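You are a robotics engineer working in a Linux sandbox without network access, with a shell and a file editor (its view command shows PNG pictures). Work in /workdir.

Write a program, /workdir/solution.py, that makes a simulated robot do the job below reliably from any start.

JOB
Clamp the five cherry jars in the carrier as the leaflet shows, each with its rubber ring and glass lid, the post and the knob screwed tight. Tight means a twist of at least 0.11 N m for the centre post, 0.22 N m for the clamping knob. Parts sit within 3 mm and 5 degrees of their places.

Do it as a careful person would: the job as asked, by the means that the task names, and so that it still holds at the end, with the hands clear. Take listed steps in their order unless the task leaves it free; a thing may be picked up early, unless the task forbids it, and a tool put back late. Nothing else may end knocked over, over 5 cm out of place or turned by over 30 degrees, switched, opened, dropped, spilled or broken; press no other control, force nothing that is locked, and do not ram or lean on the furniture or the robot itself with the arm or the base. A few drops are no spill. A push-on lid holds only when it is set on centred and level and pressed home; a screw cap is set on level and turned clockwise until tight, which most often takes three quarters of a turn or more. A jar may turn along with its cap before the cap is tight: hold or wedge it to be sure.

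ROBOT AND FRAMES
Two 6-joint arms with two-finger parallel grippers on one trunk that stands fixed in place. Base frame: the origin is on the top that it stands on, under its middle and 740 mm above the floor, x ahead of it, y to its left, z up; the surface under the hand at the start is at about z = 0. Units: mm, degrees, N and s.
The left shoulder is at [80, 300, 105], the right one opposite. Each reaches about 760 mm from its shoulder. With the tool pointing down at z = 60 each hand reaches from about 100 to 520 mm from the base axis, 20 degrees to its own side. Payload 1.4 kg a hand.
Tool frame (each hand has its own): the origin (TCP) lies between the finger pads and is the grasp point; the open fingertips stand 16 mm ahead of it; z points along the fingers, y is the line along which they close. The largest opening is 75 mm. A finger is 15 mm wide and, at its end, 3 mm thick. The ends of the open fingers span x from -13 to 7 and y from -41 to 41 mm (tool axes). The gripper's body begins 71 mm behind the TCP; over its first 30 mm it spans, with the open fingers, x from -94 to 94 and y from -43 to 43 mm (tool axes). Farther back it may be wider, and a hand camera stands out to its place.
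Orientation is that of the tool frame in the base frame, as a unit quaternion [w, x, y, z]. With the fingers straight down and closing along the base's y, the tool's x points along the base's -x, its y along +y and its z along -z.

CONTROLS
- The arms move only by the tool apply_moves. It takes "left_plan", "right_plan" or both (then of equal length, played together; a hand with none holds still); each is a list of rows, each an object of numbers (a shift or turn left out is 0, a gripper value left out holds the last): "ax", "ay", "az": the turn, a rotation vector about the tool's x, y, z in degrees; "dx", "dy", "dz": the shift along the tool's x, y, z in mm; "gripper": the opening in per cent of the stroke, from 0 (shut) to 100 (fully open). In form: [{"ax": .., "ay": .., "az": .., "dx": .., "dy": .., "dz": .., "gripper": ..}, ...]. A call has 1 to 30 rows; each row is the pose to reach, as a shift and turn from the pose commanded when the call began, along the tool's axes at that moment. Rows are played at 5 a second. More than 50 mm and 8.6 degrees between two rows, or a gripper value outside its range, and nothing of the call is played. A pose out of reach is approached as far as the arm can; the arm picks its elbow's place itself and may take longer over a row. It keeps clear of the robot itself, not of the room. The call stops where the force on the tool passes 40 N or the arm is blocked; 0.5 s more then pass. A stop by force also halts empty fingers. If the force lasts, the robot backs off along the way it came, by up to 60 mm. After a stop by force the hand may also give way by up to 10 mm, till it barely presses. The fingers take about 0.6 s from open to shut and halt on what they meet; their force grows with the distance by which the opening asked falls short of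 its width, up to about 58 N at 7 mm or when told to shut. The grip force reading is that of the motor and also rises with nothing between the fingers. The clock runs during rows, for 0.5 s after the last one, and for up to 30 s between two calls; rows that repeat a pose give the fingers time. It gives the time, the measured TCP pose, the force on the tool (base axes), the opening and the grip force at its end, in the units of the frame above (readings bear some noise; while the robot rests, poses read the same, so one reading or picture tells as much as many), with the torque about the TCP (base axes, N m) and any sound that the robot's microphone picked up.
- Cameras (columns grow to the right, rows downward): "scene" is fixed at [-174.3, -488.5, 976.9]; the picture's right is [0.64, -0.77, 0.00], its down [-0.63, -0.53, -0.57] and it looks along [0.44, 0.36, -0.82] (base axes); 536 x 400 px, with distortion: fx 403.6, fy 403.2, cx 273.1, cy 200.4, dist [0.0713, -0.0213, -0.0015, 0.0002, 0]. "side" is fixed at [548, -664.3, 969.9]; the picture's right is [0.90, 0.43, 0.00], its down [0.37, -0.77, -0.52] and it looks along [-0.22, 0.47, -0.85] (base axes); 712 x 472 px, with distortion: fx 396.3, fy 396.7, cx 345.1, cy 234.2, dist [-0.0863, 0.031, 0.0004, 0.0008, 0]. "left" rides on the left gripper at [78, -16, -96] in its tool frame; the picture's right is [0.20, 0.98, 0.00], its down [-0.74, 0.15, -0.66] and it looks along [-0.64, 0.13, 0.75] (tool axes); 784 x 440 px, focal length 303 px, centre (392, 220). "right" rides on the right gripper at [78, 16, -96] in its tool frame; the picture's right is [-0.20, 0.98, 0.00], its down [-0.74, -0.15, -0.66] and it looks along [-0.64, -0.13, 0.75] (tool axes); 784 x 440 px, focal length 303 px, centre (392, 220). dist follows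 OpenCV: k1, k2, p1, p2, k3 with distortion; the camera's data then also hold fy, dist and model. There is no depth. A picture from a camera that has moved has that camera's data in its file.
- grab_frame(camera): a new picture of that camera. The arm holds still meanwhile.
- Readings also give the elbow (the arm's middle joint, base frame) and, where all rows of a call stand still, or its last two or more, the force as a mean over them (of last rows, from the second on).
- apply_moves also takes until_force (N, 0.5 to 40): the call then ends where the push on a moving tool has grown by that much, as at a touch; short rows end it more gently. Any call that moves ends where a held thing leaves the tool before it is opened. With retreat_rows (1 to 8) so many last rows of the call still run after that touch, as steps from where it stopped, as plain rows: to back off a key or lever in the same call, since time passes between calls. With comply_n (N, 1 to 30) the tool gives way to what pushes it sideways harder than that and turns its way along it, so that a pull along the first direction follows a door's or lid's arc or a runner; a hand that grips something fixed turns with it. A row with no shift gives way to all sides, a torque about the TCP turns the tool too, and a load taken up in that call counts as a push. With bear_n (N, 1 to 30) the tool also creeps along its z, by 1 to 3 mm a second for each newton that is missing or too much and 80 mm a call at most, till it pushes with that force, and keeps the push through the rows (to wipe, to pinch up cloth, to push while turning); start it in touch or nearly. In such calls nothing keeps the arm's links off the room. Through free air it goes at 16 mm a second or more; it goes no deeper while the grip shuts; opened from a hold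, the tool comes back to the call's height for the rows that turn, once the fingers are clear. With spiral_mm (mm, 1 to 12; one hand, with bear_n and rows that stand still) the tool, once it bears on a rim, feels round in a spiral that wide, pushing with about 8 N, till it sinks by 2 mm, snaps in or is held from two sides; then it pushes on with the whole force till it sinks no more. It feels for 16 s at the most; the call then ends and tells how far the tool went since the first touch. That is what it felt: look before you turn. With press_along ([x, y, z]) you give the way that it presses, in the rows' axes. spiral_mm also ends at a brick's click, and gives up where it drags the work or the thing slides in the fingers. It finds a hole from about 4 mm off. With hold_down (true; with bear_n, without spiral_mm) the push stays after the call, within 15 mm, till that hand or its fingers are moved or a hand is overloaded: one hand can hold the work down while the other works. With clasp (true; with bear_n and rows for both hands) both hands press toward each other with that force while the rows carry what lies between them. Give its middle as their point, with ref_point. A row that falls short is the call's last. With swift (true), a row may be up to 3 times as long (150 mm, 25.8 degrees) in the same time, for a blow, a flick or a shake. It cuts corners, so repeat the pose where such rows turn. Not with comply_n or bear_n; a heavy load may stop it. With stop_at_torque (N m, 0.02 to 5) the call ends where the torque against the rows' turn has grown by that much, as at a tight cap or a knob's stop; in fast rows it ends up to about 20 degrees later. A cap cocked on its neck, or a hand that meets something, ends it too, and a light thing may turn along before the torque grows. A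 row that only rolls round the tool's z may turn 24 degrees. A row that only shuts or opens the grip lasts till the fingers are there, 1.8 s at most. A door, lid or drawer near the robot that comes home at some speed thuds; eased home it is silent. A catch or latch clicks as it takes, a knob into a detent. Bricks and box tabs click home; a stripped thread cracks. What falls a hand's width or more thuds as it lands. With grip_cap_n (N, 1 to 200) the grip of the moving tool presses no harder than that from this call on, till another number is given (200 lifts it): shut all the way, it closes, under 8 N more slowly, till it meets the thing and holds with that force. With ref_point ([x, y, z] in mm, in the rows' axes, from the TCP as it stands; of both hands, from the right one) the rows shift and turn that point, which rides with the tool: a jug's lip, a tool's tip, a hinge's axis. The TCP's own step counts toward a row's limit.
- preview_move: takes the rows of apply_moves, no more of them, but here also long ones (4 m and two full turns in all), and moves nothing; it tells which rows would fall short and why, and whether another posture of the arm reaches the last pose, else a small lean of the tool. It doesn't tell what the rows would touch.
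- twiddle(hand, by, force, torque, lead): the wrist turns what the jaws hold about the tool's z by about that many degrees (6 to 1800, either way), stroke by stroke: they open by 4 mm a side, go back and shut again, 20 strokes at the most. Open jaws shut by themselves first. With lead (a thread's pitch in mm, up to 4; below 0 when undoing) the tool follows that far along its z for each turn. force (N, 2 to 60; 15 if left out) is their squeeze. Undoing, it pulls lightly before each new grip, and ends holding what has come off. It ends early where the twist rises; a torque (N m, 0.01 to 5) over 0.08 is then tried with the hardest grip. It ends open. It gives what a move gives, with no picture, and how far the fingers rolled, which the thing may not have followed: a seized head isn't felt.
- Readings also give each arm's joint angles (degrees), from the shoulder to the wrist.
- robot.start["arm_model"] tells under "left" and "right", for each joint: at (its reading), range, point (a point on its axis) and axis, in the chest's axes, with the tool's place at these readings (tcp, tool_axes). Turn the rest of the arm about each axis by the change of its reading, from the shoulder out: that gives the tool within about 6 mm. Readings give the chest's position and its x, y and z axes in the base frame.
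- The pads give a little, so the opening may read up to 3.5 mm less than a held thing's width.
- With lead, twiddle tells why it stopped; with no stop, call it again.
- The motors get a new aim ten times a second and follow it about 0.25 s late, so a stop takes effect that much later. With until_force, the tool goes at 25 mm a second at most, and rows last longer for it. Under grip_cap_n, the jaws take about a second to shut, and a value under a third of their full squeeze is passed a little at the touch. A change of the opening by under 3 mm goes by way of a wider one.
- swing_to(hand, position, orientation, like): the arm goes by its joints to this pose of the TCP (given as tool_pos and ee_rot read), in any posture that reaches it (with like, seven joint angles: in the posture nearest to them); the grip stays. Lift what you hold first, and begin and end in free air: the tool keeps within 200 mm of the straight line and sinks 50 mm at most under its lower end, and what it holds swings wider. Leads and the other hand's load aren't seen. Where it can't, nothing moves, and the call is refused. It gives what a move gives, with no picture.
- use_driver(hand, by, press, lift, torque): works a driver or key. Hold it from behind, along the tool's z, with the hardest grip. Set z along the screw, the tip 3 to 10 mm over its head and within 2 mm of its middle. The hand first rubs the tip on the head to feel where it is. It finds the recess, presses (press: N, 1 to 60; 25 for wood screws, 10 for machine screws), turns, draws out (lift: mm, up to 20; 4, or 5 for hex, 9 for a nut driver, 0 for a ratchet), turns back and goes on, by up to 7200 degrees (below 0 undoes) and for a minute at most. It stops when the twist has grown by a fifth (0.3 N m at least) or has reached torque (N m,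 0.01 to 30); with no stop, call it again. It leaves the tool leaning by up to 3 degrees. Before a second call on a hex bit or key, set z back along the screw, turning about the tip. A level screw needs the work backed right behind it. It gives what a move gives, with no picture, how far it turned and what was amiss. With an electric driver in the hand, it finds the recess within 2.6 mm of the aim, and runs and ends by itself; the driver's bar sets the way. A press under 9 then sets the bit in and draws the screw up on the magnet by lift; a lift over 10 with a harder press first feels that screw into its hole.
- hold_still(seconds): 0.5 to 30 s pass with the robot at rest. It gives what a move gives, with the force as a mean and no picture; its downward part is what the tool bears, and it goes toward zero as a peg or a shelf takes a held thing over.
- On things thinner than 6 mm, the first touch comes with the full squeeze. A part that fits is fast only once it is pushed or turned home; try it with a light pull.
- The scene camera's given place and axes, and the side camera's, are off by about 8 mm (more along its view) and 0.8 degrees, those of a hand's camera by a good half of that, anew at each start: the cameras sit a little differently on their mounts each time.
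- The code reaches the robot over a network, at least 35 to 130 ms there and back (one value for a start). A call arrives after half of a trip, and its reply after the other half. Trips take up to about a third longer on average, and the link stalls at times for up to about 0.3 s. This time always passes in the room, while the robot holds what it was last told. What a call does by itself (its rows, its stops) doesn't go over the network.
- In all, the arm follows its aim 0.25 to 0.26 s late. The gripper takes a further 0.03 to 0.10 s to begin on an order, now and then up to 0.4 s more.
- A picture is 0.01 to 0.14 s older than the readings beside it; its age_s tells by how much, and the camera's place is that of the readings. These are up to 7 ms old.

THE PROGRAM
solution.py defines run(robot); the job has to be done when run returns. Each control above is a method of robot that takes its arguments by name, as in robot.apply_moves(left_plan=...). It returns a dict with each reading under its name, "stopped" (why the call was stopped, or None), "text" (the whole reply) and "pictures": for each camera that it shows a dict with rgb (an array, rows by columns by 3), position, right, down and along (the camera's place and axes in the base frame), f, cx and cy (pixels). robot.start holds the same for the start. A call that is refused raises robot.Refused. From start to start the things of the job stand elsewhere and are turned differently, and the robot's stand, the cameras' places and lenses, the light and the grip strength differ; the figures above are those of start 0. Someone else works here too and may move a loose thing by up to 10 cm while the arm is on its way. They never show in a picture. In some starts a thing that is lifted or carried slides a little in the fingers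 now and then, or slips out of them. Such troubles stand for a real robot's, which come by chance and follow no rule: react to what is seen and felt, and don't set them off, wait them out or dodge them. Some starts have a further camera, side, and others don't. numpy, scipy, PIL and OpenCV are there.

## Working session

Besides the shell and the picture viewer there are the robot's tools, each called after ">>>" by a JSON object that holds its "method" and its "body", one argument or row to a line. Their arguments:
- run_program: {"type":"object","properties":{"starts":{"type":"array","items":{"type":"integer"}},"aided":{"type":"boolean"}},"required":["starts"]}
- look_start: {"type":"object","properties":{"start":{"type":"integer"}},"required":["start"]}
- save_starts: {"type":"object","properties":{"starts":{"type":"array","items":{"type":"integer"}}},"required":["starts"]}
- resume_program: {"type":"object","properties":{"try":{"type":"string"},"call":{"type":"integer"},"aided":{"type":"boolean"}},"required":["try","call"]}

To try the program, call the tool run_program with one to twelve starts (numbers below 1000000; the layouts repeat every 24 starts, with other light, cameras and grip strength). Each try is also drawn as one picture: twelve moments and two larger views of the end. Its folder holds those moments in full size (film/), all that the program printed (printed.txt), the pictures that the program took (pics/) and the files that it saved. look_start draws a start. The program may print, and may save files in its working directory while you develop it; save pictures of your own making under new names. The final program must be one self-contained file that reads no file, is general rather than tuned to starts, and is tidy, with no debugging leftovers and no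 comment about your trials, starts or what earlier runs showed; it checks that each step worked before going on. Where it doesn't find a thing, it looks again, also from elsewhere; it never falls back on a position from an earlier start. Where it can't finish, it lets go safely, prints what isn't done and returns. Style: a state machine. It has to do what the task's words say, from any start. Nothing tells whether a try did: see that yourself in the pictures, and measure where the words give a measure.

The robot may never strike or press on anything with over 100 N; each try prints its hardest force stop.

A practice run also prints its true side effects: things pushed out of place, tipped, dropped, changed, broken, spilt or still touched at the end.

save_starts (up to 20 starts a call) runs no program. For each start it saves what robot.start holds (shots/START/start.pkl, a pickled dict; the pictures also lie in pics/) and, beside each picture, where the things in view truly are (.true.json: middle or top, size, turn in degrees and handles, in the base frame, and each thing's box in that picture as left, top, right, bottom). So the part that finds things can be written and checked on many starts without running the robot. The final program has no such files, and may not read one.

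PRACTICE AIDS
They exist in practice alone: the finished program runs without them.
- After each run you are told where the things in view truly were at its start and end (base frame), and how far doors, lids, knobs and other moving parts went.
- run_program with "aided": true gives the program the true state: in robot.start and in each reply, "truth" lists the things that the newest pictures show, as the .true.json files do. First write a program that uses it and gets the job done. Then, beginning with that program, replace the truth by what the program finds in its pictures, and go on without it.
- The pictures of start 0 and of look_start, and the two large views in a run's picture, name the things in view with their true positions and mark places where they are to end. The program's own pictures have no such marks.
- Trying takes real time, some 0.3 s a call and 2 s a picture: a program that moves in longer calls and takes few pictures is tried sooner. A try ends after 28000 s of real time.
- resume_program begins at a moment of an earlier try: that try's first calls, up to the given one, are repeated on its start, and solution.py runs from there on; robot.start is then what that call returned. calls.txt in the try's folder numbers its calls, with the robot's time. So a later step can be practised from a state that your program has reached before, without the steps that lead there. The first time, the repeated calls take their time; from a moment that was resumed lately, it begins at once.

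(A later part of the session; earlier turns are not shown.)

```bash
cd /workdir && cat src/f_scene.py src/g_room.py
```

```text
# ---------------------------------------------------------------- finding and following things in pictures

TABLE_STEP, TABLE_CORNER, TABLE_SIZE = 2.5, np.array([-120., -900.]), (370, 720)

# Per kind: height at which it shows best from above, inner and outer radius there, radius that tells its turn.
FOOTPRINTS = {"carrier": (22, 28, 34, POCKET_RADIUS), "ring": (2, 23, 29, 33), "lid": (9, 0, 27, 0),
              "star": (6, 0, 22, 45), "jar": (45, 0, 24, 0), "washer": (7, 0, 12, 0), "knob": (17, 0, 17, 0),
              "stand": (10, 0, 26, 0)}


def flat(xy, yaw=0.):
    """Sigma of a thing that stays level on what it stands on."""
    return [xy, xy, 0, 0, 0, yaw]


def from_above(image, camera, height):
    """The image laid onto a level plane, with x along its columns and y along its rows."""
    plane = inv(camera)[:3] @ np.array([[TABLE_STEP, 0, TABLE_CORNER[0]], [0, TABLE_STEP, TABLE_CORNER[1]],
                                        [0, 0, height], [0, 0, 1]])
    lens = np.array([[FOCAL, 0, CENTRE[0]], [0, FOCAL, CENTRE[1]], [0, 0, 1]])
    laid = cv2.warpPerspective(image, lens @ plane, TABLE_SIZE, flags=cv2.INTER_LINEAR | cv2.WARP_INVERSE_MAP)
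    depth = plane[2, 0] * np.arange(TABLE_SIZE[0]) + plane[2, 1] * np.arange(TABLE_SIZE[1])[:, None] + plane[2, 2]
    return laid * ((depth > 40) & (depth < 640))


def band(inner, outer):
    """Averaging kernel over a circular band, and the direction of each of its cells."""
    reach = int(outer / TABLE_STEP) + 1
    y, x = np.mgrid[-reach:reach + 1, -reach:reach + 1] * TABLE_STEP
    cells = (np.hypot(x, y) >= inner) & (np.hypot(x, y) <= outer)
    return cells / cells.sum(), np.arctan2(y, x)


def candidates(picture, camera, kind, floor):
    """Poses at which the picture suggests a thing of this kind standing on that level, best first."""
    height, inner, outer, turn_radius = FOOTPRINTS[kind]
    kernel, direction = band(inner, outer)
    yaws = np.arange(0, PERIOD[kind], 4.) if turn_radius else np.zeros(1)
    spokes = polar(turn_radius / TABLE_STEP, yaws[:, None] + np.arange(0, 360, PERIOD[kind] or 360)).transpose(1, 2, 0)
    if kind == "carrier":
        laid = from_above(np.log(picture.smooth.mean(2) + 40), camera, floor + height)
        gx, gy = cv2.Scharr(laid, -1, 1, 0) / 32, cv2.Scharr(laid, -1, 0, 1) / 32
        energy = gx ** 2 + gy ** 2 + 3e-4
        laid = (cv2.filter2D((gx ** 2 - gy ** 2) / energy, -1, kernel * np.cos(2 * direction))
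                + cv2.filter2D(2 * gx * gy / energy, -1, kernel * np.sin(2 * direction)))
        laid = cv2.dilate(laid, np.ones((3, 3), np.uint8))
        response = np.max([np.mean([np.roll(laid, -np.round(spoke[::-1]).astype(int), (0, 1)) for spoke in five], 0)
                           for five in spokes], 0)
    else:
        laid = from_above(picture.map(kind) * ~picture.hidden, camera, floor + height)
        response = cv2.filter2D(laid, -1, kernel) - cv2.filter2D(laid, -1, band(outer + 5, outer + 12)[0])
    response = blurred(response, 1)
    peaks = np.argwhere((response == cv2.dilate(response, np.ones((17, 17), np.uint8))) & (response > .2))
    for row, column in sorted(peaks, key=lambda peak: -response[tuple(peak)])[:2 + 2 * COUNT[kind]]:
        yaw = yaws[sample(laid, spokes + [column, row]).sum(1).argmax()]
        yield upright([*(TABLE_CORNER + TABLE_STEP * np.array([column, row])), floor], yaw)


LEAFLET_LEAN, LEAFLET_STEP = 29.5, 4.
# The leaflet's drawings: across, up, radius, darkness.
LEAFLET_BLOTS = [(-101, 52, 37, .5), (101, 52, 34, 1), (-152, 130, 28, .4), (-50, 133, 29, .6), (50, 112, 18, .6),
                 (152, 112, 16, .5), (150, 145, 11, 1.5), (-152, 222, 31, .6), (-52, 212, 23, .4), (50, 220, 28, .4),
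                 (150, 220, 28, .3)] + [(across, 289, 9, .6) for across in range(-190, 90, 14)]


def find_leaflet(views):
    """Pose of the leaflet's lower edge, from (picture, camera pose) pairs."""
    up, across = np.mgrid[0:308:LEAFLET_STEP, -212:213:LEAFLET_STEP]
    pattern = np.max([darkness * (np.hypot(across - a, up - b) < radius) for a, b, radius, darkness in LEAFLET_BLOTS], 0)
    pattern = blurred(pattern.astype(np.float32), 1)
    pattern -= blurred(pattern, 6)
    maps = []
    for picture, camera in views:
        light, shown = np.clip(picture.colour[2], -1.5, .3), (~picture.hidden).astype(np.float32)
        maps.append((np.dstack([blurred(light, 1), shown]), inv(camera)))
    lens = np.array([[FOCAL, 0, CENTRE[0]], [0, FOCAL, CENTRE[1]], [0, 0, 1]])
    grid = np.array([[0, 0, 0], [-LEAFLET_STEP, 0, 720], [0, LEAFLET_STEP, 0], [0, 0, 1]])

    def best_at(x, yaw):
        frame, total = upright([x, 0, 0], yaw), 0
        for image, view in maps:
            plane = view[:3] @ frame @ turn(Y, LEAFLET_LEAN) @ grid
            laid = cv2.warpPerspective(image, lens @ plane, (361, len(up)), flags=cv2.INTER_LINEAR | cv2.WARP_INVERSE_MAP)
            shown = (laid[..., 1] > .99) & (plane[2, 0] * np.arange(361) + plane[2, 1] * up[:, :1] / LEAFLET_STEP + plane[2, 2] > 60)
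            shown = shown.astype(np.float32)
            total += shown * np.clip(blurred(laid[..., 0] * shown, 6) / (blurred(shown, 6) + 1e-6) - laid[..., 0], -.3, .3)
        scores = cv2.matchTemplate(total, pattern, cv2.TM_CCORR)[0]
        return scores.max() * (1 - .01 * abs(yaw)), x, yaw, frame @ shift(y=720 - 212 - LEAFLET_STEP * scores.argmax())
    best = max((best_at(x, 0) for x in range(400, 760, 12)), key=lambda hit: hit[0])
    for step in (2, 1):
        best = max((best_at(best[1] + 4 * step * i, best[2] + 2 * step * j) for i in (-1, 0, 1) for j in (-1, 0, 1)), key=lambda hit: hit[0])
    return best[3]


def to_easel(leaflet, points):
    """Distance, or a little less, from points to the wedge that the leaflet stands as."""
    x, y, z = np.moveaxis(apply(inv(leaflet), points), -1, 0)
    sine, cosine = polar(1, LEAFLET_LEAN)[::-1]
    return np.maximum.reduce([z * sine - x * cosine - 4, np.abs(y) - 216, z - 275, x - 260])


class Scene:
    """The arms and things as far as the hand cameras have shown them."""

    def __init__(self):
        self.belief = Belief()
        self.arms = {hand: Arm(self.belief, hand) for hand in SIDE}
        for arm in self.arms.values():
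            arm.trust_usual_posture()
        self.things, self.leaflet, self.rack = [], None, np.zeros((0, 4))

    def all(self, kind):
        return [thing for thing in self.things if thing.kind == kind]

    def one(self, kind):
        return next(iter(self.all(kind)), None)

    def wall(self):
        """How far ahead there is room for certain."""
        return max([690.] + [thing.at[0] + 45 for thing in self.things])

    def add(self, kind, pose, sigma, parent=None):
        self.things.append(Thing(self.belief, kind, pose, sigma, parent))
        return self.things[-1]

    def forget(self, thing):
        for child in [other for other in self.things if other.parent is thing]:
            self.forget(child)
        self.things.remove(thing)
        self.belief.dismiss(thing)

    def picture_of(self, arm, rgb):
        picture = Picture(rgb, np.median(arm.tints, 0) if arm.tints else None)
        picture.hidden = finger_mask(arm.mount, arm.gap)
        return picture

    def link(self, arm, thing):
        """Matrix from the filter's errors to the step of a thing against the arm's camera."""
        return adjoint(inv(thing.pose)) @ (thing.jacobian() - arm.jacobian())

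    def fit(self, arm, picture, kind, pose, covariance, skip=None):
        view = inv(arm.camera)
        T = view @ pose
        middle, size = apply(T, np.array([[0, 0, HEIGHT[kind] / 2]]))[0], np.hypot(RADIUS[kind], HEIGHT[kind] / 2)
        others = []
        for other in self.things:
            if other is not skip and other.credit > .5:
                place = view @ other.pose
                centre = apply(place, np.array([[0, 0, HEIGHT[other.kind] / 2]]))[0]
                reach = np.hypot(RADIUS[other.kind], HEIGHT[other.kind] / 2)
                along = np.clip(centre @ middle / (middle @ middle), 0, 1)
                if norm(centre - along * middle) < reach + size * along:
                    others.append((other.kind, place))
        return Fit(picture, kind, T, covariance, others)

    def accept(self, arm, thing, fit):
        self.belief.update(self.link(arm, thing), fit.information, fit.pull)
        thing.credit = min(max(thing.credit, 0) + 2 * fit.quality * fit.outline.share, 4)
        thing.seen = True
        if thing.kind == "ring" and thing.parent is None:
            self.find_tab(arm, fit.outline.picture, thing)

    def find_tab(self, arm, picture, ring):
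        """Turn a ring if the picture shows its tab elsewhere."""
        angles = np.arange(0, 360, 4.)
        spots = np.array([[31.5, 0, 2], [34.5, 0, 2], [33, -2.5, 2], [33, 2.5, 2]])
        points = apply(inv(arm.camera) @ ring.pose @ turn(Z, angles), spots)
        shown = picture.shows(points.reshape(-1, 3)).reshape(len(angles), -1)
        likeness = (sample(picture.map("ring"), project(points)) * shown).mean(1)
        likeness = (np.roll(likeness, 1) + 2 * likeness + np.roll(likeness, -1)) / 4
        if likeness.max() > max(.55, 2.5 * likeness[0]):
            ring.local = ring.local @ turn(Z, angles[likeness.argmax()])
            ring.loosen(flat(1, 4))

    def measure(self, arm, picture, thing, doubt=None):
        """Fit a thing where it is expected, or within doubt (a sigma) of there; a good fit corrects the belief."""
        covariance = self.belief.spread(self.link(arm, thing)) + (0 if doubt is None else thing.noise(doubt))
        fit = self.fit(arm, picture, thing.kind, thing.pose, covariance, thing)
        if fit.good:
            if doubt is not None:
                thing.loosen(doubt)
            self.accept(arm, thing, fit)
        return fit

    def follow(self, arm, picture):
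        """Measure all known things in the picture, the ones that show best first."""
        places = {thing: (inv(arm.camera) @ thing.pose)[:3, 3] for thing in self.things}
        for thing in sorted(self.things, key=lambda thing: (norm(places[thing]) - RADIUS[thing.kind]) * TRICKY.get(thing.kind, 1)):
            thing.seen = False
            if shows_well(arm.camera, thing.at) or norm(places[thing]) < 200:
                fit = self.measure(arm, picture, thing)
                if fit.absent:
                    thing.credit = min(thing.credit, 2) - 200 / max(norm(places[thing]), 200)

    def sight(self, arm, picture, kind):
        """Guess and fit for each thing of a kind that stands loose in the picture and was not seen there yet."""
        floors = [0.] if kind != "ring" else [RACK_HEIGHT] if self.leaflet is None else [RACK_HEIGHT, 0.]
        for floor in floors:
            for pose in candidates(picture, arm.camera, kind, floor):
                taken = any(thing.seen and overlap(kind, pose, thing) for thing in self.things)
                if not taken and self.possible(arm, pose[:3, 3]):
                    doubt = np.add(flat(7 if kind == "jar" else 4, 4 * bool(PERIOD[kind])), [0, 0, 4, 1, 1, 0])
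                    stale = next((thing for thing in self.all(kind) if overlap(kind, pose, thing)), None)
                    fit = self.fit(arm, picture, kind, pose, np.diag(doubt ** 2), stale)
                    if fit.good and fit.outline.share > .5:
                        yield pose, fit

    def discover(self, arm, picture, kinds):
        """Add the things of these kinds that the picture shows and that are not known yet."""
        for kind in kinds:
            for pose, fit in self.sight(arm, picture, kind):
                self.accept(arm, self.add(kind, pose, unplaced(kind)), fit)

    def missed(self, kind):
        """The loose things of a kind that the pictures no longer bear out."""
        return [thing for thing in self.all(kind)
                if thing.credit < .5 and not (thing.seen or thing.placed or isinstance(thing.parent, Arm))]

    def refind(self, arm, picture):
        """Take what shows in a new place for the nearest thing of its kind that is missed."""
        for kind in [kind for kind in FOOTPRINTS if self.missed(kind) or len(self.all(kind)) < COUNT[kind]]:
            for pose, fit in self.sight(arm, picture, kind):
                there = [thing for thing in self.all(kind) if overlap(kind, pose, thing)]
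                if not there and len(self.all(kind)) < COUNT[kind]:
                    there = [self.add(kind, pose, unplaced(kind))]
                thing = min(there or self.missed(kind), key=lambda thing: norm(thing.at - pose[:3, 3]), default=None)
                if thing and not thing.placed and thing is not arm.held:
                    self.move(thing, pose)
                    self.accept(arm, thing, fit)

    def move(self, thing, pose):
        """Put a thing elsewhere on the table; what it carries is taken to have turned as little as may be."""
        change = yaw_of(pose) - yaw_of(thing.pose)
        for child in [other for other in self.things if other.parent is thing]:
            child.local = turn(Z, wrap(change, PERIOD[thing.kind] or 1) - change) @ child.local
        thing.put(pose, unplaced(thing.kind))

    def possible(self, arm, point):
        """Whether a place is within reach, in good view, and clear of the robot's feet and the leaflet."""
        reach = min(norm((point - base_of(hand))[:2]) for hand in SIDE)
        ray = np.linspace(arm.camera[:3, 3], point, 30)
        return (70 < reach < 720 and norm(point[:2]) > 65 and shows_well(arm.camera, point)
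                and (self.leaflet is None or to_easel(self.leaflet, ray).min() > 0))

    def prune(self, spare=0):
        """Forget the loose things that are least borne out where they overlap others or are too many."""
        kept = []
        for thing in sorted(self.things, key=lambda thing: (thing.parent is None, -thing.credit)):
            many = sum(other.kind == thing.kind for other in kept) >= COUNT[thing.kind] + spare * (thing.credit > 0)
            clash = any(overlap(thing.kind, thing.pose, other) for other in kept if other.parent is None)
            if thing.parent is None and (many or clash):
                self.forget(thing)
            else:
                kept.append(thing)

    def survey(self, shots):
        """Build the scene from (arm, joint angles, image): find the things, then measure them all afresh."""
        start = self.belief.covariance.copy()
        for arm in self.arms.values():
            pictures = [Picture(rgb) for owner, _, rgb in shots if owner is arm]
            arm.tints, arm.mount = [picture.tint for picture in pictures], find_mount(arm.hand, pictures, arm.gap)
        views = []
        for arm, q, rgb in shots:
            arm.moved_to(q)
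            picture = self.picture_of(arm, rgb)
            self.follow(arm, picture)
            self.discover(arm, picture, FOOTPRINTS)
            self.prune(spare=3)
            views.append((picture, arm, q))
        self.leaflet = find_leaflet([(picture, arm.true_pose(q) @ arm.mount) for picture, arm, q in views])
        for thing in [thing for thing in self.things if to_easel(self.leaflet, thing.at[None])[0] < -10]:
            self.forget(thing)
        self.prune(spare=1)
        self.belief.covariance = np.pad(start / 2, (0, len(self.belief.covariance) - len(start)))
        for thing in self.things:
            thing.put(thing.local, flat(8, 3 * bool(PERIOD[thing.kind])))
            thing.credit = min(thing.credit, .6)
        for picture, arm, q in views:
            arm.moved_to(q)
            self.follow(arm, picture)
        self.prune()
        rings = np.array(sorted((ring.at for ring in self.all("ring")), key=lambda at: at[1]))
        if len(rings) > 1:
            along = (rings[-1] - rings[0]) / norm(rings[-1] - rings[0])
            self.rack = np.array([[*at[:2], 17, RACK_HEIGHT]
                                  for at in segment(rings[0] - 30 * along, rings[-1] + 30 * along, 10)[0]])


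def unplaced(kind):
    return np.add(flat(50, 30 * bool(PERIOD[kind])), [0, 0, .1, .05, .05, 0])


def shows_well(camera, point):
    """Whether a place is near enough, and seen steeply enough, to be measured."""
    ray = point - camera[:3, 3]
    return norm(ray) < 540 and -ray[2] > .3 * norm(ray) and ray @ camera[:3, 2] > 0


def overlap(kind, pose, thing):
    """Whether a thing of this kind at this pose would stand in another one's place."""
    radii = [min(RADIUS[k], 30) if k == "star" else RADIUS[k] for k in (kind, thing.kind)]
    return norm((pose[:3, 3] - thing.at)[:2]) < .8 * sum(radii) and thing.at[2] < 40


# ---------------------------------------------------------------- keeping clear of the room

OPEN = 75.
# Sections of a finger: place along the tool, rear edge, thickness.
FINGER_SECTIONS = [(16, -4.4, 2.8), (9, -11, 4), (2, -17, 5), (-5, -23, 6.3), (-11, -29, 7.4), (-24, -40, 12.5),
                   (-36, -53, 17.5), (-48, -70, 22.5), (-60, -94, 24.3), (-72, -94, 24.3)]
FINGER = np.array([[x, y, z] for z, rear, thick in FINGER_SECTIONS
                   for x in np.linspace(rear, 7, 2 + int((7 - rear) / 13)) for y in (0, thick)])
BODY_BALLS = np.array([[x, y, -86, 15] for x in (-78, -55, -32, -9) for y in (-32, 0, 32)]
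                      + [[-44, 0, z, 36] for z in (-112, -140, -166)])
CAMERA_BALLS = np.array([[x, y, -11, 13] for x in (-12, 12) for y in (-12, 12)] + [[0, 34, -22, 11], [0, 58, -30, 11]])
MAST = [0, 0, 58, 1500]
MIRRORED = {"right": np.ones(6), "left": np.array([-1., 1, 1, 1, -1, -1])}
PARKED = {hand: signs * [-45, -15, 80, 70, 0, 0] for hand, signs in MIRRORED.items()}


def hand_balls(hand):
    """Balls (centre and radius, tool frame) that cover a gripper's body and camera."""
    return np.vstack([BODY_BALLS, np.c_[apply(nominal_mount(hand), CAMERA_BALLS[:, :3]), CAMERA_BALLS[:, 3]]])


def arm_balls(arm, q):
    """Centres and radii of balls that cover an arm, fingers aside."""
    frames = arm.true_links(q)
    shoulder, elbow, wrist = (frame[..., None, :3, 3] for frame in frames[1:4])
    hand = hand_balls(arm.hand)
    along = np.array([0, .25, .5, .75, 1])[:, None]
    centres = [apply(frames[6], hand[:, :3]), frames[4][..., None, :3, 3], elbow + (wrist - elbow) * along,
               shoulder + (elbow - shoulder) * along[2:4]]
    return np.concatenate(centres, -2), np.r_[hand[:, 3], 42, 52, 38, 38, 38, 48, 42, 42]


def finger_points(gap):
    return np.vstack([(FINGER + [0, gap / 2, 0]) * [1, side, 1] for side in (1, -1)])


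def skin(kind):
    """Points on the rims of a kind's columns."""
    return np.array([[*(polar(radius, angle) + [x, y]), z] for x, y, radius, top in COLUMNS[kind]
                     for angle in np.linspace(0, 360, 3 + int(radius / 2.5), endpoint=False)
                     for z in np.linspace(0, top, 1 + int(top / 30 + .75))])


def columns_of(kind, pose):
    """Upright columns (x, y, radius, top) that cover a thing at this pose."""
    if tilt_of(pose) > 12:
        points = apply(pose, skin(kind))
        return np.c_[points[:, :2], np.full(len(points), 5), points[:, 2]]
    columns = np.array(COLUMNS[kind], float)
    tops = apply(pose, columns[:, [0, 1, 3]])
    return np.c_[tops[:, :2], columns[:, 2], tops[:, 2]]


def to_columns(points, columns):
    """Distance from each point to the nearest column."""
    low, high = np.nanmin(points, (0, 1)) - 110, np.nanmax(points, (0, 1)) + 110
    near = ((columns[:, :2] + columns[:, 2:3] > low[:2]) & (columns[:, :2] - columns[:, 2:3] < high[:2])).all(1)
    x, y, radius, top = columns[near & (columns[:, 3] > low[2])].T.astype(np.float32)
    points = points.astype(np.float32)
    out = np.hypot(points[..., :1] - x, points[..., 1:2] - y) - radius
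    over = points[..., 2:] - top
    return np.where((out > 0) & (over > 0), np.hypot(out, over), np.maximum(out, over)).min(-1, initial=110)


class Room:
    """What one arm has to keep clear of while the other is parked.

    Fingers and load may touch the snug things, and then the table too.
    """

    def __init__(self, scene, arm, gap=None, snug=(), gone=(), empty=False):
        self.arm, self.snug = arm, bool(snug)
        self.points = finger_points(arm.gap if gap is None else gap)
        load = None if empty else arm.held
        self.level = load.local if load and load.kind == "jar" else None
        if load:
            self.points = np.vstack([self.points, apply(load.local, skin(load.kind))])
        things = [thing for thing in scene.things if thing.kind in COLUMNS and thing is not arm.held and thing not in gone]
        columns = {thing: columns_of(thing.kind, thing.pose) for thing in things}
        other = scene.arms[OTHER[arm.hand]]
        fixed = np.vstack([MAST, [*base_of(other.hand)[:2], 55, 140], scene.rack])
        self.everything = np.vstack([fixed, *columns.values()])
        self.others = np.vstack([fixed[:2] if snug else fixed, [*base_of(arm.hand)[:2], 45, 130],
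                                 *[columns[thing] for thing in things if thing not in snug]])
        self.leaflet, self.wall = scene.leaflet, scene.wall()
        centres, radii = arm_balls(other, PARKED[other.hand])
        fingers = apply(other.true_pose(PARKED[other.hand]), np.array([[-10., 0, -25]]))
        self.other_arm = np.vstack([centres, fingers]), np.r_[radii, 60]

    def to_furniture(self, points):
        distance = self.wall - points[..., 0]
        if self.leaflet is not None:
            distance = np.minimum(distance, to_easel(self.leaflet, points))
        centres, radii = self.other_arm
        near = norm(centres - points.mean(-2, keepdims=True)).min(0) < 450
        if near.any():
            apart = norm(points[..., ::3, None, :] - centres[near]) - radii[near] - 25
            distance[..., ::3] = np.minimum(distance[..., ::3], apart.min(-1))
        return distance

    def clearance(self, qs):
        """Least distance to anything for each set of joint angles; far below zero beyond the joints' range."""
        qs = np.reshape(qs, (-1, 6))
        result, valid = np.full(len(qs), -99.), joint_room(qs) > 0
        if valid.any():
            centres, radii = arm_balls(self.arm, qs[valid])
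            body = np.minimum.reduce([to_columns(centres, self.everything), centres[..., 2],
                                      self.to_furniture(centres)]) - radii
            points = apply(self.arm.true_pose(qs[valid]), self.points)
            tips = np.minimum.reduce([to_columns(points, self.others), points[..., 2] + 50 * self.snug,
                                      self.to_furniture(points)])
            result[valid] = np.minimum(body.min(1), tips.min(1))
        return result

    def levelled(self, qs):
        """The same postures, but with a held jar kept upright."""
        if self.level is None:
            return qs
        load = self.arm.true_pose(qs) @ self.level
        return self.arm.joints_for(shift(*load[:, :3, 3].T) @ turn(Z, yaw_of(load)) @ inv(self.level))

    def headroom(self, qs, ends):
        """Height of fingers and load over a jar that might stand anywhere but near the ends of the way."""
        poses = self.arm.true_pose(qs)
        away = norm(poses[:, None, :2, 3] - self.arm.true_pose(ends)[:, :2, 3]).min(1)
        return apply(poses, self.points)[..., 2].min(1) + 15 - np.clip(away - 30, 0, HEIGHT["jar"])

    def line(self, a, b):
        qs = np.linspace(a, b, 3 + int(effort(a, b) / 14))
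        qs[1:-1] = self.levelled(qs[1:-1])
        return qs

    def vias(self, a, b, count):
        """Postures to pass through: above and beside both ends, and high ones between them."""
        rng = np.random.default_rng(count)
        steps = np.array([[0, 0, z] for z in (15, 35, 60, 95)]
                         + [[*polar(r, angle), z] for angle in range(0, 360, 45) for r, z in ((60, 10), (110, 45))])
        near = [self.arm.joints_for(shift(*steps.T) @ self.arm.true_pose(q)) for q in (a, b)]
        between = a + (b - a) * rng.uniform(0, 1, (count, 1)) + rng.normal(0, 1, (count, 6)) * [14, 16, 14, 14, 10, 20]
        between = np.clip(between - [0, 12, 0, 4, 0, 0], Q_LOW + 4, Q_HIGH - 4)
        qs = np.vstack(near + [self.levelled(between)])
        clear = self.clearance(qs) * (joint_room(qs) > 1)
        return qs[(clear > 15) | (clear > 3) & (np.arange(len(qs)) < 2 * len(steps))]

    def route(self, a, b):
        """Postures from a to b with as much room as a short way allows, or None. Ways are checked only as needed."""
        least = min(5, *(self.clearance([a, b]) - 1.5))
        for count in (30, 120):
            nodes = np.vstack([a, b, self.vias(a, b, count)])
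            cost, checked = effort(nodes[:, None], nodes[None]) * 1.25 + 25, set()
            while len(checked) < 5 * count:
                total, previous = dijkstra(cost, indices=1, return_predecessors=True)
                if not np.isfinite(total[0]):
                    break
                path = [0]
                while path[-1] != 1:
                    path.append(previous[path[-1]])
                fresh = [edge for edge in zip(path, path[1:]) if edge not in checked]
                if not fresh:
                    return np.vstack([a] + [self.line(nodes[i], nodes[j])[1:] for i, j in zip(path, path[1:])])
                for i, j in fresh:
                    qs = self.line(nodes[i], nodes[j])
                    clear, high = self.clearance(qs), np.nan_to_num(self.headroom(qs, nodes[:2]))
                    risk = 12 * np.exp(-np.maximum(clear, 0) / 9) + 2 * ramp(high, 35, 0)
                    price = effort(nodes[i], nodes[j]) * (1 + risk.mean()) + 25
                    cost[i, j] = cost[j, i] = price if clear[1:-1].min() > least else np.inf
                    checked.add((i, j))
        return None


def effort(a, b):
    """About how far the hand's parts travel between two postures."""
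    return norm((a - b) * [7, 7, 6, 4, 3, 2])
```

```bash
cd /workdir && cat dev/hook.py dev/x.py dev/build.py dev/load.py dev/show.py tmp/p2.py
```

```text
# ================= DEV HOOKS =================
import pickle, time, os, io, traceback, gzip
np.set_printoptions(precision=1, suppress=True, linewidth=170)
class _P(pickle.Pickler):
    def persistent_id(s, o):
        if isinstance(o, type) and o.__name__ in ('Scene','Belief','Arm','Thing','Body','Job','Plan','Place','Grip','State','Stroke') : return o.__name__
        if isinstance(o, Counted): return 'ROBOT'
class _U(pickle.Unpickler):
    def persistent_load(s, n): return globals().get(n)
def dump(o, f):
    with open(f, 'wb') as h: _P(h).dump(o)
def undump(f): return _U(open(f, 'rb')).load()
Thing.placed = False
JOB = None; VERBOSE = 1
def fmt(v, d=1): return '[' + ' '.join(f'{x:.{d}f}' for x in np.ravel(v)) + ']'
def rel():
    j = JOB
    if j is None or j.arm is None or j.thing is None or j.thing not in j.scene.things: return ''
    if j.statename in ('approach', 'grasp') and j.arm.held is None: return 'hand' + fmt(difference(j.arm.pose, j.taking()))
    if j.statename in ('straddle', 'tighten'):
        c = j.thing.parent; d = inv(upright(j.thing.at)) @ j.arm.pose @ inv(j.stroke.grasp)
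        return f'hand{fmt(d[:3, 3])} yaw {yaw_of(d):.0f} z {j.thing.local[2, 3]:.1f} carrier{fmt([*c.at[:2], yaw_of(c.pose)])}'
    if j.place is None: return ''
    T = inv(j.place.pose) @ j.thing.pose
    return 'rel' + fmt(T[:3, 3]) + f' tilt {tilt_of(T):.1f} yaw {yaw_of(T):.0f}'
class Counted:
    def __init__(s, r, n=0): s.r = r; s.n = n; s.start = r.start; s.Refused = r.Refused; s.last = r.start; s.log = []; s.truth = r.start.get('truth'); s.kw = None
    def __getattr__(s, k):
        f = getattr(s.r, k)
        def g(**kw):
            out = f(**kw); s.n += 1
            if k != 'grab_frame': s.last = out; s.kw = kw
            s.truth = out.get('truth') or s.truth
            s.log.append((s.n, k, kw, {a: b for a, b in out.items() if a != 'pictures'}))
            return out
        return g
def _wrap_epoch(name):
    f = getattr(Thing, name)
    def g(s, *a, **k):
        s.epoch = getattr(s, 'epoch', 0) + 1; s.uid = getattr(s, 'uid', None) or time.time_ns()
        return f(s, *a, **k)
    setattr(Thing, name, g)
_wrap_epoch('put'); _wrap_epoch('loosen')
def note(*a):
    with open('trace.txt', 'a') as f: print(*a, file=f)
_take = Body.take
def take(s, r):
    out = _take(s, r)
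    if JOB is not None and JOB.arm is not None and getattr(s.robot, 'kw', None):
        h = JOB.arm.hand; kw = s.robot.kw; s.robot.kw = None
        more = ' | '.join(l for l in r['text'].split('\n') if not l.startswith(('left_', 'right_', 'chest', 'time', 'stopped', 'left joints', 'right joints', 'truth')))
        note(' ', s.robot.n, f"{len(kw.get(h + '_plan', []))}r", rel(), 'F' + fmt(r[h + '_force'], 0), f"Tz {r[h + '_ft_torque'][2]:.2f} gap {r[h + '_finger_gap']:.1f}/{r[h + '_gripper_force']:.0f}",
             *[k for k in kw if k not in (h + '_plan', 'grip_cap_n')], ('STOP ' + r['stopped'][:110]) if r['stopped'] else '', more[:200])
    return out
Body.take = take
_picture_of = Scene.picture_of
def picture_of(s, arm, shot):
    if JOB is not None and s.leaflet is not None:
        small = cv2.imencode('.png', shot, [cv2.IMWRITE_PNG_COMPRESSION, 1])[1]
        dump((s, arm.hand, small, JOB.statename + ' ' + (JOB.thing.kind if JOB.thing else '')), f'look{JOB.body.robot.n:04d}.pkl')
    return _picture_of(s, arm, shot)
Scene.picture_of = picture_of
_look = Job.look
def look(s, *a, **k):
    out = _look(s, *a, **k)
    t = s.thing
    note(' ', s.body.robot.n, 'LOOK', 'seen' if t is not None and t.seen else 'UNSEEN', rel(), ''.join(u.kind[0].upper() if u.placed else u.kind[0] for u in s.scene.things if u.seen), 'inhand' + fmt(vector_of(t.local @ s.grasp_pose)) if t is not None and t is s.arm.held else '')
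    return out
Job.look = look
_step = Job.step
STOP = lambda job, state: False
def step(s, state):
    global JOB
    JOB = s; s.statename = state.value; n = s.body.robot.n
    if state.value != 'survey':
        dump((s, n, state.value), f'ck{n:04d}_{state.value}.pkl')
        if STOP(s, state): note('STOPPED AT', n, state.value); return None
    t = s.thing
    more = ''
    if state.value == 'tighten': more = f"{s.arm.hand} pitch {np.degrees(np.arccos(-s.stroke.grasp[2, 2])):.0f} {s.stroke.first:.0f}..{s.stroke.last:.0f}"
    if state.value == 'approach':
        g = s.grasp_pose; more = f"{s.arm.hand} at {fmt(t.at, 0)} pitch {np.degrees(np.arccos(-g[2, 2])):.0f} -> {'SPOT' if s.place.holder is None else ''}{fmt(s.place.pose[:3, 3], 0)}"
    note(n, state.value.upper(), t.kind if t and state.value != 'choose' else '', more, f"t={s.body.reply['time']:.0f} cpu={time.process_time():.0f}")
    try: return _step(s, state)
    except Trouble as e: note('TROUBLE', e); raise
Job.step = step
def truth_of(kind):
    return ' '.join(f"{fmt(t['centre'], 0)}y{t['yaw']:.0f}t{t['tilt']:.0f}" for t in JOB.body.robot.truth or [] if kind in t['name'] and norm(np.array(t['centre'][:2]) - JOB.thing.at[:2]) < 30)
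def launch(robot, ck=None, state=None, prepare=None):
    if ck is None: job, state = Job(Counted(robot)), State.SURVEY
    else:
        job, n, name = undump('/workdir/runs/' + ck); job.body.robot = Counted(robot, n); job.body.take(robot.start); state = State(state or name)
    if prepare: prepare(job)
    try: job.run(state)
    except Exception: note(traceback.format_exc()); print(traceback.format_exc()[-600:])
    finally: pickle.dump(job.body.robot.log, open('log.pkl', 'wb'))
def run(robot): launch(robot)
def run(robot):
    global JOB
    start={50:33,-98:27}[int(robot.start['truth'][0]['centre'][1])]
    job,n,_=undump(f'/workdir/runs/017_start{start}/ck0044_choose.pkl'); job.body.robot=Counted(robot,n); job.body.take(robot.start); JOB=job
    sc,b=job.scene,job.body
    GRIPS['ring']=Grip(5.5,-.5,14,8,25,20,8)
    try:
      jars=[j for j in sc.all('jar')]; 
      for trial,(force,tilt,off) in enumerate([(8,0,(0,0)),(20,8,(0,0)),(8,8,(1.5,0)),(8,0,(1.2,0))]):
        best=None
        for t in [t for t in sc.all('ring') if not t.placed]:
            arm=sc.arms['left']
            for side in (1,-1):
              for phi in (180,150,210,45,-45):
                g=turn(Z,phi)@shift(25.75)@turn(Z,90*side)@grasp_of('ring',0.,0.)
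                m=merits(room_at(sc,arm,t,t.pose,24),(t.pose@g)[None],(0,20,30))[0]
                if best is None or m>best[0]: best=(m,t,g)
        m,t,g=best; job.use(arm); job.thing,job.grasp_pose,job.place=t,g,Place(None,t.pose)
        note('TRIAL',force,tilt,off)
        job.step(State.APPROACH); job.statename='grasp'
        for h in (10,0): b.glide(arm,job.taking(h),8); job.look(t)
        b.settle(arm,job.taking(),1)
        b.grip(arm,0,force)
        t.put(inv(arm.pose)@t.pose,[1,1,.8,4,2,3],arm); arm.held=t
        b.rise(arm,20); job.look(t)
        best=None
        for jar in jars:
            for yaw in range(0,360,30):
                pl=Place(jar,shift(z=65)@turn(Z,yaw))
                m=place_merits(sc,arm,t,pl,(pl.pose@inv(t.local))[None])[0]
                if best is None or m>best[0]: best=(m,pl)
        job.place=best[1]; jars.remove(best[1].holder); job.turn=0; job.statename='carry'
        for short in (90,0):
            b.travel(arm,job.highest(job.placing,22,35),short); job.look(t)
        phi=bearing(inv(t.local)[:3,3]+inv(t.local)[:3,2]*14)
        def hook(h,out): return job.place.pose@turn(Z,phi)@shift(25.75-out,off[0],h)@turn(Y,-tilt)@shift(-25.75)@turn(Z,-phi)@inv(t.local)
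        for h,out in ((22,0),(14,1.5*(tilt>0)),(10.5,1.5*(tilt>0))):
            b.glide(arm,hook(h,out),4); job.look(t)
        if tilt: b.glide(arm,hook(10,-1),3); job.look(t)
        b.grip(arm,16); t.put(job.place.local@shift(z=1),[1,1,3,3,3,3],job.place.holder); arm.held=None
        b.rise(arm,25); job.look(t); t.placed=True
        note(truth_of('ring')); note(truth_of('cherry'))
    except Exception: note(traceback.format_exc())
    pickle.dump(b.robot.log,open('log.pkl','wb'))
import sys,glob
parts=sorted(glob.glob('/workdir/src/*.py'))
parts.insert(2,'/workdir/dev/dims.py') if not glob.glob('/workdir/src/c_*.py') else None
parts+=['/workdir/'+a for a in sys.argv[1:]]
s=''.join(open(p).read().rstrip('\n')+'\n' for p in parts)
compile(s,'solution.py','exec'); open('/workdir/solution.py','w').write(s); print(len(s.splitlines()),'lines')
import os; os.environ['OMP_NUM_THREADS']='1'; os.environ['OPENBLAS_NUM_THREADS']='1'
import json,pickle,time,glob,sys
for _f in sorted(glob.glob('src/[ab]_*.py'))+sorted(glob.glob('src/[c-z]_*.py'))+['dev/viz.py','dev/hook.py']: exec(compile(open('/workdir/'+_f).read(),_f,'exec'))
np.set_printoptions(precision=2,suppress=True,linewidth=170)
def draw(im,ol,scale=1,col=None):
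    for (x,y),s in zip(ol.pixels,ol.coloured): cv2.circle(im,(int(round((x+.5)*scale-.5)),int(round((y+.5)*scale-.5))),0 if scale<2.5 else 1,col or((0,255,255) if s else (255,0,255)),-1)
def crop(rgb,ols,t='',S=380):
    p=np.vstack([o.pixels for o in ols]); c=(p.min(0)+p.max(0))/2; w=max((p.max(0)-p.min(0)).max()*1.25,50); k=S/w
    im=cv2.warpAffine(rgb,np.array([[k,0,S/2-k*c[0]],[0,k,S/2-k*c[1]]]),(S,S),flags=cv2.INTER_CUBIC)
    for o in ols:
        for q,s in zip(o.pixels,o.coloured): cv2.circle(im,tuple(np.round((q-c)*k+S/2).astype(int).tolist()),1 if k>2 else 0,(0,255,255) if s else (255,0,255),-1)
    return lab(im,t)
def cam_of(p):
    T=shift(*p['position']); T[:3,:3]=Rotation.from_matrix(np.array([p['right'],p['down'],p['along']]).T).as_matrix(); return T
def truth_things(tr):
    out=[]
    for t in tr:
        k=t['name'].split()[1]; p=np.array(list(t['centre'][:2])+[t['foot_top_z'][0]],float); y=t['yaw']
        if k=='ring': p[:2]-=polar(4.5,y)
        if k in('carrier','star'): y+=90
        out.append((k,upright(p,y)))
    return out
def adj(T):
    A=np.zeros((6,6)); R=T[:3,:3]; A[:3,:3]=A[3:,3:]=R; A[:3,3:]=np.radians(np.cross(T[:3,3],R.T).T); return A
def unpack(s):
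    if isinstance(s,dict): s=s['rgb']
    return s if s.ndim==3 else cv2.imdecode(s,1)
exec(open('dev/load.py').read())
def replay(f,scale=1,box=(0,0,784,440),do=True,raw=False):
    sc,h,s,tag=undump(f)[:4]; s=unpack(s); arm=sc.arms[h]; pic=sc.picture_of(arm,s)
    if do: sc.follow(arm,pic)
    x0,y0,x1,y1=box; im=cv2.resize(s,None,fx=scale,fy=scale,interpolation=cv2.INTER_CUBIC)
    view=inv(arm.pose@arm.mount)
    for t in sc.things*(not raw):
        T=view@t.pose
        if T[2,3]<-50 or norm(T[:3,3])>500: continue
        o=Outline(pic,t.kind,T,[(u.kind,view@u.pose) for u in sc.things if u is not t and norm(u.at-t.at)<150])
        if len(o.points): draw(im,o,scale,(0,255,255) if t.seen else (255,0,255))
    return lab(im[int(y0*scale):int(y1*scale),int(x0*scale):int(x1*scale)],f'{f[-8:-4]} {tag}')
if __name__=='__main__':
    run=glob.glob(f'runs/{sys.argv[1]}*')[0]; fs=sorted(glob.glob(run+'/look*.pkl'))
    a=sys.argv[2]; raw='r' in a; a=a.strip('r')
    if '-' in a: lo,hi=map(int,a.split('-')); fs=[f for f in fs if lo<=int(f[-8:-4])<=hi]
    elif a!='all': fs=[f for f in fs if int(f[-8:-4]) in map(int,a.split(','))]
    scale=float(sys.argv[3]) if len(sys.argv)>3 else 1; box=eval(sys.argv[4]) if len(sys.argv)>4 else (150,0,650,400)
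    sheet([replay(f,scale,box,raw=raw) for f in fs],max(int(1620/((box[2]-box[0])*scale)),1),'tmp/a.png'); print([f[-8:-4] for f in fs])
exec(open('dev/load.py').read())
for f in sorted(glob.glob('tmp/scene*.pkl'))[int(sys.argv[1])::2]:
    sc=undump(f); out=[]; t0=time.time()
    for a in sc.arms.values(): a.q=PARKED[a.hand]
    for i in range(60):
        kind=next((k for k in STEPS if places_for(sc,k)),None)
        if not kind: break
        things=[t for t in sc.all(kind) if not t.placed]
        if not things:
            pl=places_for(sc,kind)[0]; t=sc.add(kind,pl.local,[1]*6,pl.holder); t.placed=True; out.append(kind+':none'); continue
        p=plan_for(sc,things,places_for(sc,kind))
        if p is None:
            out.append(kind.upper()+':FAIL'); pl=places_for(sc,kind)[0]; things[0].put(pl.local,[1]*6,pl.holder); things[0].placed=True; continue
        out.append(f"{kind[0]}{p.arm.hand[0].upper()}{np.degrees(np.arccos(-p.grasp[2,2])):.0f}{'>' if p.place.holder is None else ''}({p.merit*10:.0f})")
        p.thing.put(p.place.local,[1]*6,p.place.holder); p.thing.placed=p.place.holder is not None
    print(int(f[-6:-4])%24,fmt(sc.one('carrier').at[:2],0),f'{time.time()-t0:.0f}s',' '.join(out),flush=True)
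```

```bash
cd /workdir && ls tmp/scene*.pkl && sed -i 's|    for a in sc.arms.values(): a.q=PARKED\[a.hand\]|    for a in sc.arms.values(): a.q=PARKED[a.hand]\n    if sc.one("stand") and not sc.one("post"): sc.add("post", shift(z=7), [.7, .7, .5, 1, 1, 17], sc.one("stand")).credit = 1|' tmp/p2.py && (timeout 550 python tmp/p2.py 0 > tmp/o0.txt 2>&1 & timeout 550 python tmp/p2.py 1 > tmp/o1.txt 2>&1; wait); cat tmp/o0.txt tmp/o1.txt
```

```text
tmp/scene24.pkl
tmp/scene27.pkl
tmp/scene28.pkl
tmp/scene29.pkl
tmp/scene30.pkl
tmp/scene33.pkl
tmp/scene37.pkl
tmp/scene38.pkl
tmp/scene40.pkl
tmp/scene42.pkl
tmp/scene44.pkl
tmp/scene46.pkl
0 [304 -49] 35s pR0(10) jL0(9) jL0(9) jL16(6) jL0(7) jL52>(3) jR0(9) rL8(8) rL0>(5) rR0(9) rL0(9) rL8(8) rL8(8) lR8(9) lR8(8) lR0(9) lR0(9) lR38(3) sR8(8) wR8(9) kR8(9)
4 [328 4] 26s pR16(8) jL8(8) jL0(8) jR0(9) jL0(9) jL0(8) rL0(7) rL8(8) rL0(7) rL0(9) rL8(8) lR16(7) lR16(7) lR10(7) lR8(8) lR10(7) sR24(5) wR16(8) kR16(8)
6 [256 272] 26s pR45(4) jL0(9) jL0(9) jL0(9) jL10(8) jL45>(4) jL0(9) rL0(8) rL0(8) rL0(8) rL10(8) rL31>(4) rL0(9) lL8(8) lL0(8) lL0(8) lL16(7) lL16(7) sL24(6) wL16(8) kL8(8)
13 [259 -276] 31s pR38(5) jR0(9) jR0(9) jR0(9) jL8>(5) jR0(9) jL38>(4) jR0(9) rR0(9) rR0(9) rR0(9) rR0(7) rL0>(5) rR0(9) lR0(8) lR0(8) lR0(9) lR0(9) lR0(9) sR16(7) wR8(9) kR8(8)
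16 [328 50] 34s pR10(8) jL0(9) jL0(9) jL0(9) jL0(9) jL0(8) rL0(9) rL0(9) rL0(8) rL8(8) rL0(9) lL8(8) lL8(8) lR0(8) lR16(7) lL16(6) sR16(6) wR16(7) kL10(9)
20 [260 134] 35s pR10(8) jL0(9) jL0(9) jL0(9) jL10(8) jL45>(3) jL0(9) rL0(9) rL0(9) rL0(9) rL0(9) rL0(8) lL0(9) lL10(7) lR16(7) lL20(6) lR38>(3) lL0(9) sR24(6) wL8(9) kL8(9)
3 [200 -98] 30s pR0(10) jR8(9) jR10(8) jL0(9) jR10(8) jL16(6) rR0(8) rL8(8) rL0(9) rL16(7) rL8(8) lR0(9) lR0(8) lR0(9) lR0(9) lR31(4) sR8(8) wR8(8) kR16(8)
5 [324 -57] 33s pR0(9) jL0(9) jR0(9) jR20(6) jL0(7) jL0(6) rR16(7) rL8(8) rL0(9) rL8(8) rL24>(4) rR0(9) lR8(8) lR8(8) lR0(9) lR0(8) lR0(8) sR16(7) wR10(7) kR16(8)
9 [328 50] 30s pR0(9) jL0(9) jL0(9) jL0(8) jL8(9) jL0(8) rL0(9) rL0(9) rL0(8) rL8(8) rL0(9) lR8(8) lL8(8) lR0(8) lR8(7) lR24(6) sR16(7) wR16(8) kR16(7)
14 [275 -306] 23s pR52(3) jR0(9) jR0(9) jR8(7) jR16(7) jR52>(2) jR0(8) rR8(8) rR8(7) rR10(8) rR24(6) rL16>(5) rR0(9) lR0(8) lR8(8) lR0(8) lR8(8) lR10(6) sR24(6) wR8(8) kR16(8)
18 [174 -129] 33s pR10(9) jR0(9) jR10(7) jL24(6) jL0(9) jL45>(3) jR0(9) rR8(8) rR16(6) rL0(8) rL10(7) rL0(9) lR0(8) lR0(8) lR0(8) lR0(9) lR0(8) sR8(8) wR8(9) kR8(9)
22 [234 28] 37s pR0(10) jL0(9) jL0(9) jL0(8) jL0(9) jL0(7) rL0(9) rL0(9) rL0(9) rL0(9) rL0(9) lR0(8) lL0(8) lL8(8) lR0(9) lR24(5) sR16(7) wL16(7) kR16(8)
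```

```bash
cd /workdir && grep -h STOP runs/*/trace.txt | sed 's/.*STOP //' | sed 's/[0-9.]\+/N/g' | sort | uniq -c | sort -rn | head -12; grep -n "TIGHTEN" -A45 runs/013_start33/trace.txt | cut -c1-190 | head -70
```

```text
      2 stopped in row N (left hand): the held thing left the tool; the commanded pose is now the measured one 
      1 stopped in row N (right hand): the torque grew by the amount asked; the commanded pose is now the measured one 
```

```bash
cd /workdir && grep -l "torque grew" runs/*/trace.txt; grep -l "left the tool" runs/*/trace.txt; f=$(grep -l "torque grew" runs/*/trace.txt | head -1); grep -n "torque grew" -B14 -A8 $f | cut -c1-200; for f in $(grep -l "left the tool" runs/*/trace.txt); do echo $f; grep -n "left the tool" -B8 -A3 $f | cut -c1-200; done
```

```text
runs/013_start33/trace.txt
runs/015_start0/trace.txt
runs/015_start33/trace.txt
173-  210 3r rel[-0.8 -0.3 -2.4] tilt 0.9 yaw 61 F[2 2 1] Tz -0.01 gap 27.0/0  
174-  211 2r rel[0.6 2.3 -2.2] tilt 1.0 yaw 61 F[-1 -4 0] Tz 0.08 gap 18.0/18  
175-  212 11r rel[-0.2 0.5 -2.1] tilt 1.2 yaw 2 F[-8 -13 0] Tz 0.06 gap 18.0/17 stop_at_torque  
176-  213 LOOK seen rel[-0.1 -0.5 -1.7] tilt 1.3 yaw 1 crrp inhand[-1.6 -0.1 0.2 -0.1 0.6 -4.1]
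177-  214 2r rel[-0.4 0.0 -2.6] tilt 1.4 yaw 1 F[2 3 2] Tz -0.05 gap 27.0/0  
178-  215 10r rel[-1.2 -1.0 -2.6] tilt 1.0 yaw 62 F[2 1 -0] Tz -0.03 gap 27.0/0  
179-  216 3r rel[-1.3 -0.9 -2.6] tilt 1.0 yaw 62 F[1 2 0] Tz -0.04 gap 27.0/0  
180-  217 3r rel[-1.1 0.7 -2.0] tilt 1.1 yaw 62 F[1 -1 -1] Tz 0.05 gap 27.0/0  
181-  218 2r rel[0.8 3.1 -1.5] tilt 1.1 yaw 62 F[-1 -2 -0] Tz -0.01 gap 18.0/17  
182-  219 11r rel[1.1 0.9 -1.4] tilt 1.2 yaw 3 F[-2 -3 -1] Tz 0.03 gap 18.0/17 stop_at_torque  
183-  220 LOOK seen rel[0.1 -0.4 -1.7] tilt 1.1 yaw 3 crrp inhand[-1.4 -0.2 0.8 -0.6 0.5 -4.2]
184-  221 2r rel[-2.9 -2.2 -3.6] tilt 1.8 yaw 3 F[3 3 2] Tz 0.04 gap 27.0/0  
185-  222 10r rel[-1.9 -0.6 -1.4] tilt 1.3 yaw 62 F[2 3 1] Tz 0.01 gap 27.0/0  
186-  223 2r rel[0.1 2.8 -1.1] tilt 0.9 yaw 62 F[2 3 2] Tz -0.02 gap 18.0/17  
187:  224 11r rel[0.1 3.4 -0.8] tilt 1.0 yaw 2 F[-2 -4 -1] Tz -0.01 gap 18.0/17 stop_at_torque STOP stopped in row 11 (right hand): the torque grew by the amount asked; the commanded pose is now the m
188-  225 LOOK seen rel[-0.1 -0.4 -0.5] tilt 0.7 yaw 2 crrp inhand[-0.3 0.1 1.0 -0.3 0.3 -4.0]
189-225 RELEASE post  t=384 cpu=27
190-  226 2r rel[1.1 2.4 -0.5] tilt 0.4 yaw 2 F[-3 -4 -2] Tz -0.01 gap 27.0/0  
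191-  227 5r rel[1.1 2.4 -0.5] tilt 0.4 yaw 2 F[2 2 -0] Tz 0.02 gap 27.0/0  right hand out of reach, approached as far as the arm can: row 2 (row 2: joint 4 at its end (1 is at the shoulder); short by
192-227 CHECK post  t=387 cpu=27
193-  228 LOOK seen rel[0.2 1.4 -1.0] tilt 1.3 yaw 1 crrp 
194-228 CHOOSE   t=387 cpu=27
195-  229 30r rel[0.0 0.0 0.0] tilt 0.0 yaw 1 F[2 -1 2] Tz 0.02 gap 27.0/0  
runs/015_start0/trace.txt
12-  53 2r hand[1.0 -0.9 -0.3 -0.3 0.3 0.1] F[-4 -1 0] Tz 0.01 gap 58.0/0  
13-  54 LOOK seen hand[1.0 -0.6 -0.8 -0.2 0.2 0.1] rjjrj 
14-  55 2r hand[0.9 -0.9 -1.1 -0.2 0.2 0.1] F[-2 -0 -1] Tz 0.01 gap 56.2/1  
15-  56 LOOK seen hand[0.8 -0.8 -1.0 -0.2 0.2 0.1] rjjrj 
16-  57 2r hand[0.7 -0.5 -1.2 -0.2 0.2 0.1] F[2 0 1] Tz -0.03 gap 53.3/1  
17-  58 LOOK seen hand[0.9 -0.7 -1.2 -0.1 0.2 0.1] rjjrj 
18-  59 2r hand[0.8 -0.5 -1.0 -0.0 0.2 -0.1] F[-0 0 0] Tz -0.01 gap 49.7/2  
19-  60 LOOK seen hand[0.8 -0.5 -0.9 -0.0 0.2 -0.0] rjjj 
20:  61 2r hand[-1.2 -1.5 -1.1 -0.1 0.1 -2.5] F[-2 -1 0] Tz -0.01 gap 44.3/1 STOP stopped in row 2 (left hand): the held thing left the tool; the commanded pose is now the measured one 
21-  62 LOOK UNSEEN hand[-0.7 -1.6 -1.4 0.0 0.0 -2.5] jjrj 
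22-  63 2r hand[-0.1 -0.7 -0.9 0.0 -0.1 -2.5] F[-3 -1 -0] Tz 0.03 gap 60.1/0  
23-  64 LOOK seen hand[1.3 -2.2 -0.8 -0.1 0.0 -2.7] rjjrj 
runs/015_start33/trace.txt
12-  53 2r hand[0.6 -1.5 -2.9 -0.0 0.3 0.1] F[-2 -1 -0] Tz 0.00 gap 58.0/0  
13-  54 LOOK seen hand[0.9 -1.8 -2.8 -0.0 0.3 -0.1] rrj 
14-  55 2r hand[1.0 -1.8 -2.8 0.0 0.1 -0.0] F[-0 -0 1] Tz 0.01 gap 56.0/1  
15-  56 LOOK seen hand[1.3 -1.8 -2.4 0.1 0.1 -0.1] rrj 
16-  57 2r hand[1.3 -1.8 -2.4 0.1 0.1 -0.1] F[-0 -0 1] Tz -0.02 gap 54.2/1  
17-  58 LOOK seen hand[1.2 -1.8 -2.3 0.1 0.2 -0.1] rrj 
18-  59 2r hand[0.8 -2.4 -1.6 0.1 0.0 -2.0] F[1 1 3] Tz -0.34 gap 44.8/25  
19-  60 LOOK UNSEEN hand[1.0 -2.2 -2.0 0.1 -0.1 -2.0] j 
20:  61 2r hand[-0.3 -3.1 -2.1 0.2 -0.3 -3.1] F[3 2 1] Tz -0.02 gap 44.0/0 STOP stopped in row 2 (left hand): the held thing left the tool; the commanded pose is now the measured one 
21-  62 LOOK UNSEEN hand[-0.2 -3.4 -2.1 0.2 -0.3 -3.0] j 
22-  63 2r hand[-0.1 -3.0 -2.1 0.1 -0.3 -2.8] F[0 0 -1] Tz -0.02 gap 60.2/0  
23-  64 LOOK seen hand[0.7 -0.0 -1.4 0.1 -0.5 -1.5] rj 
```

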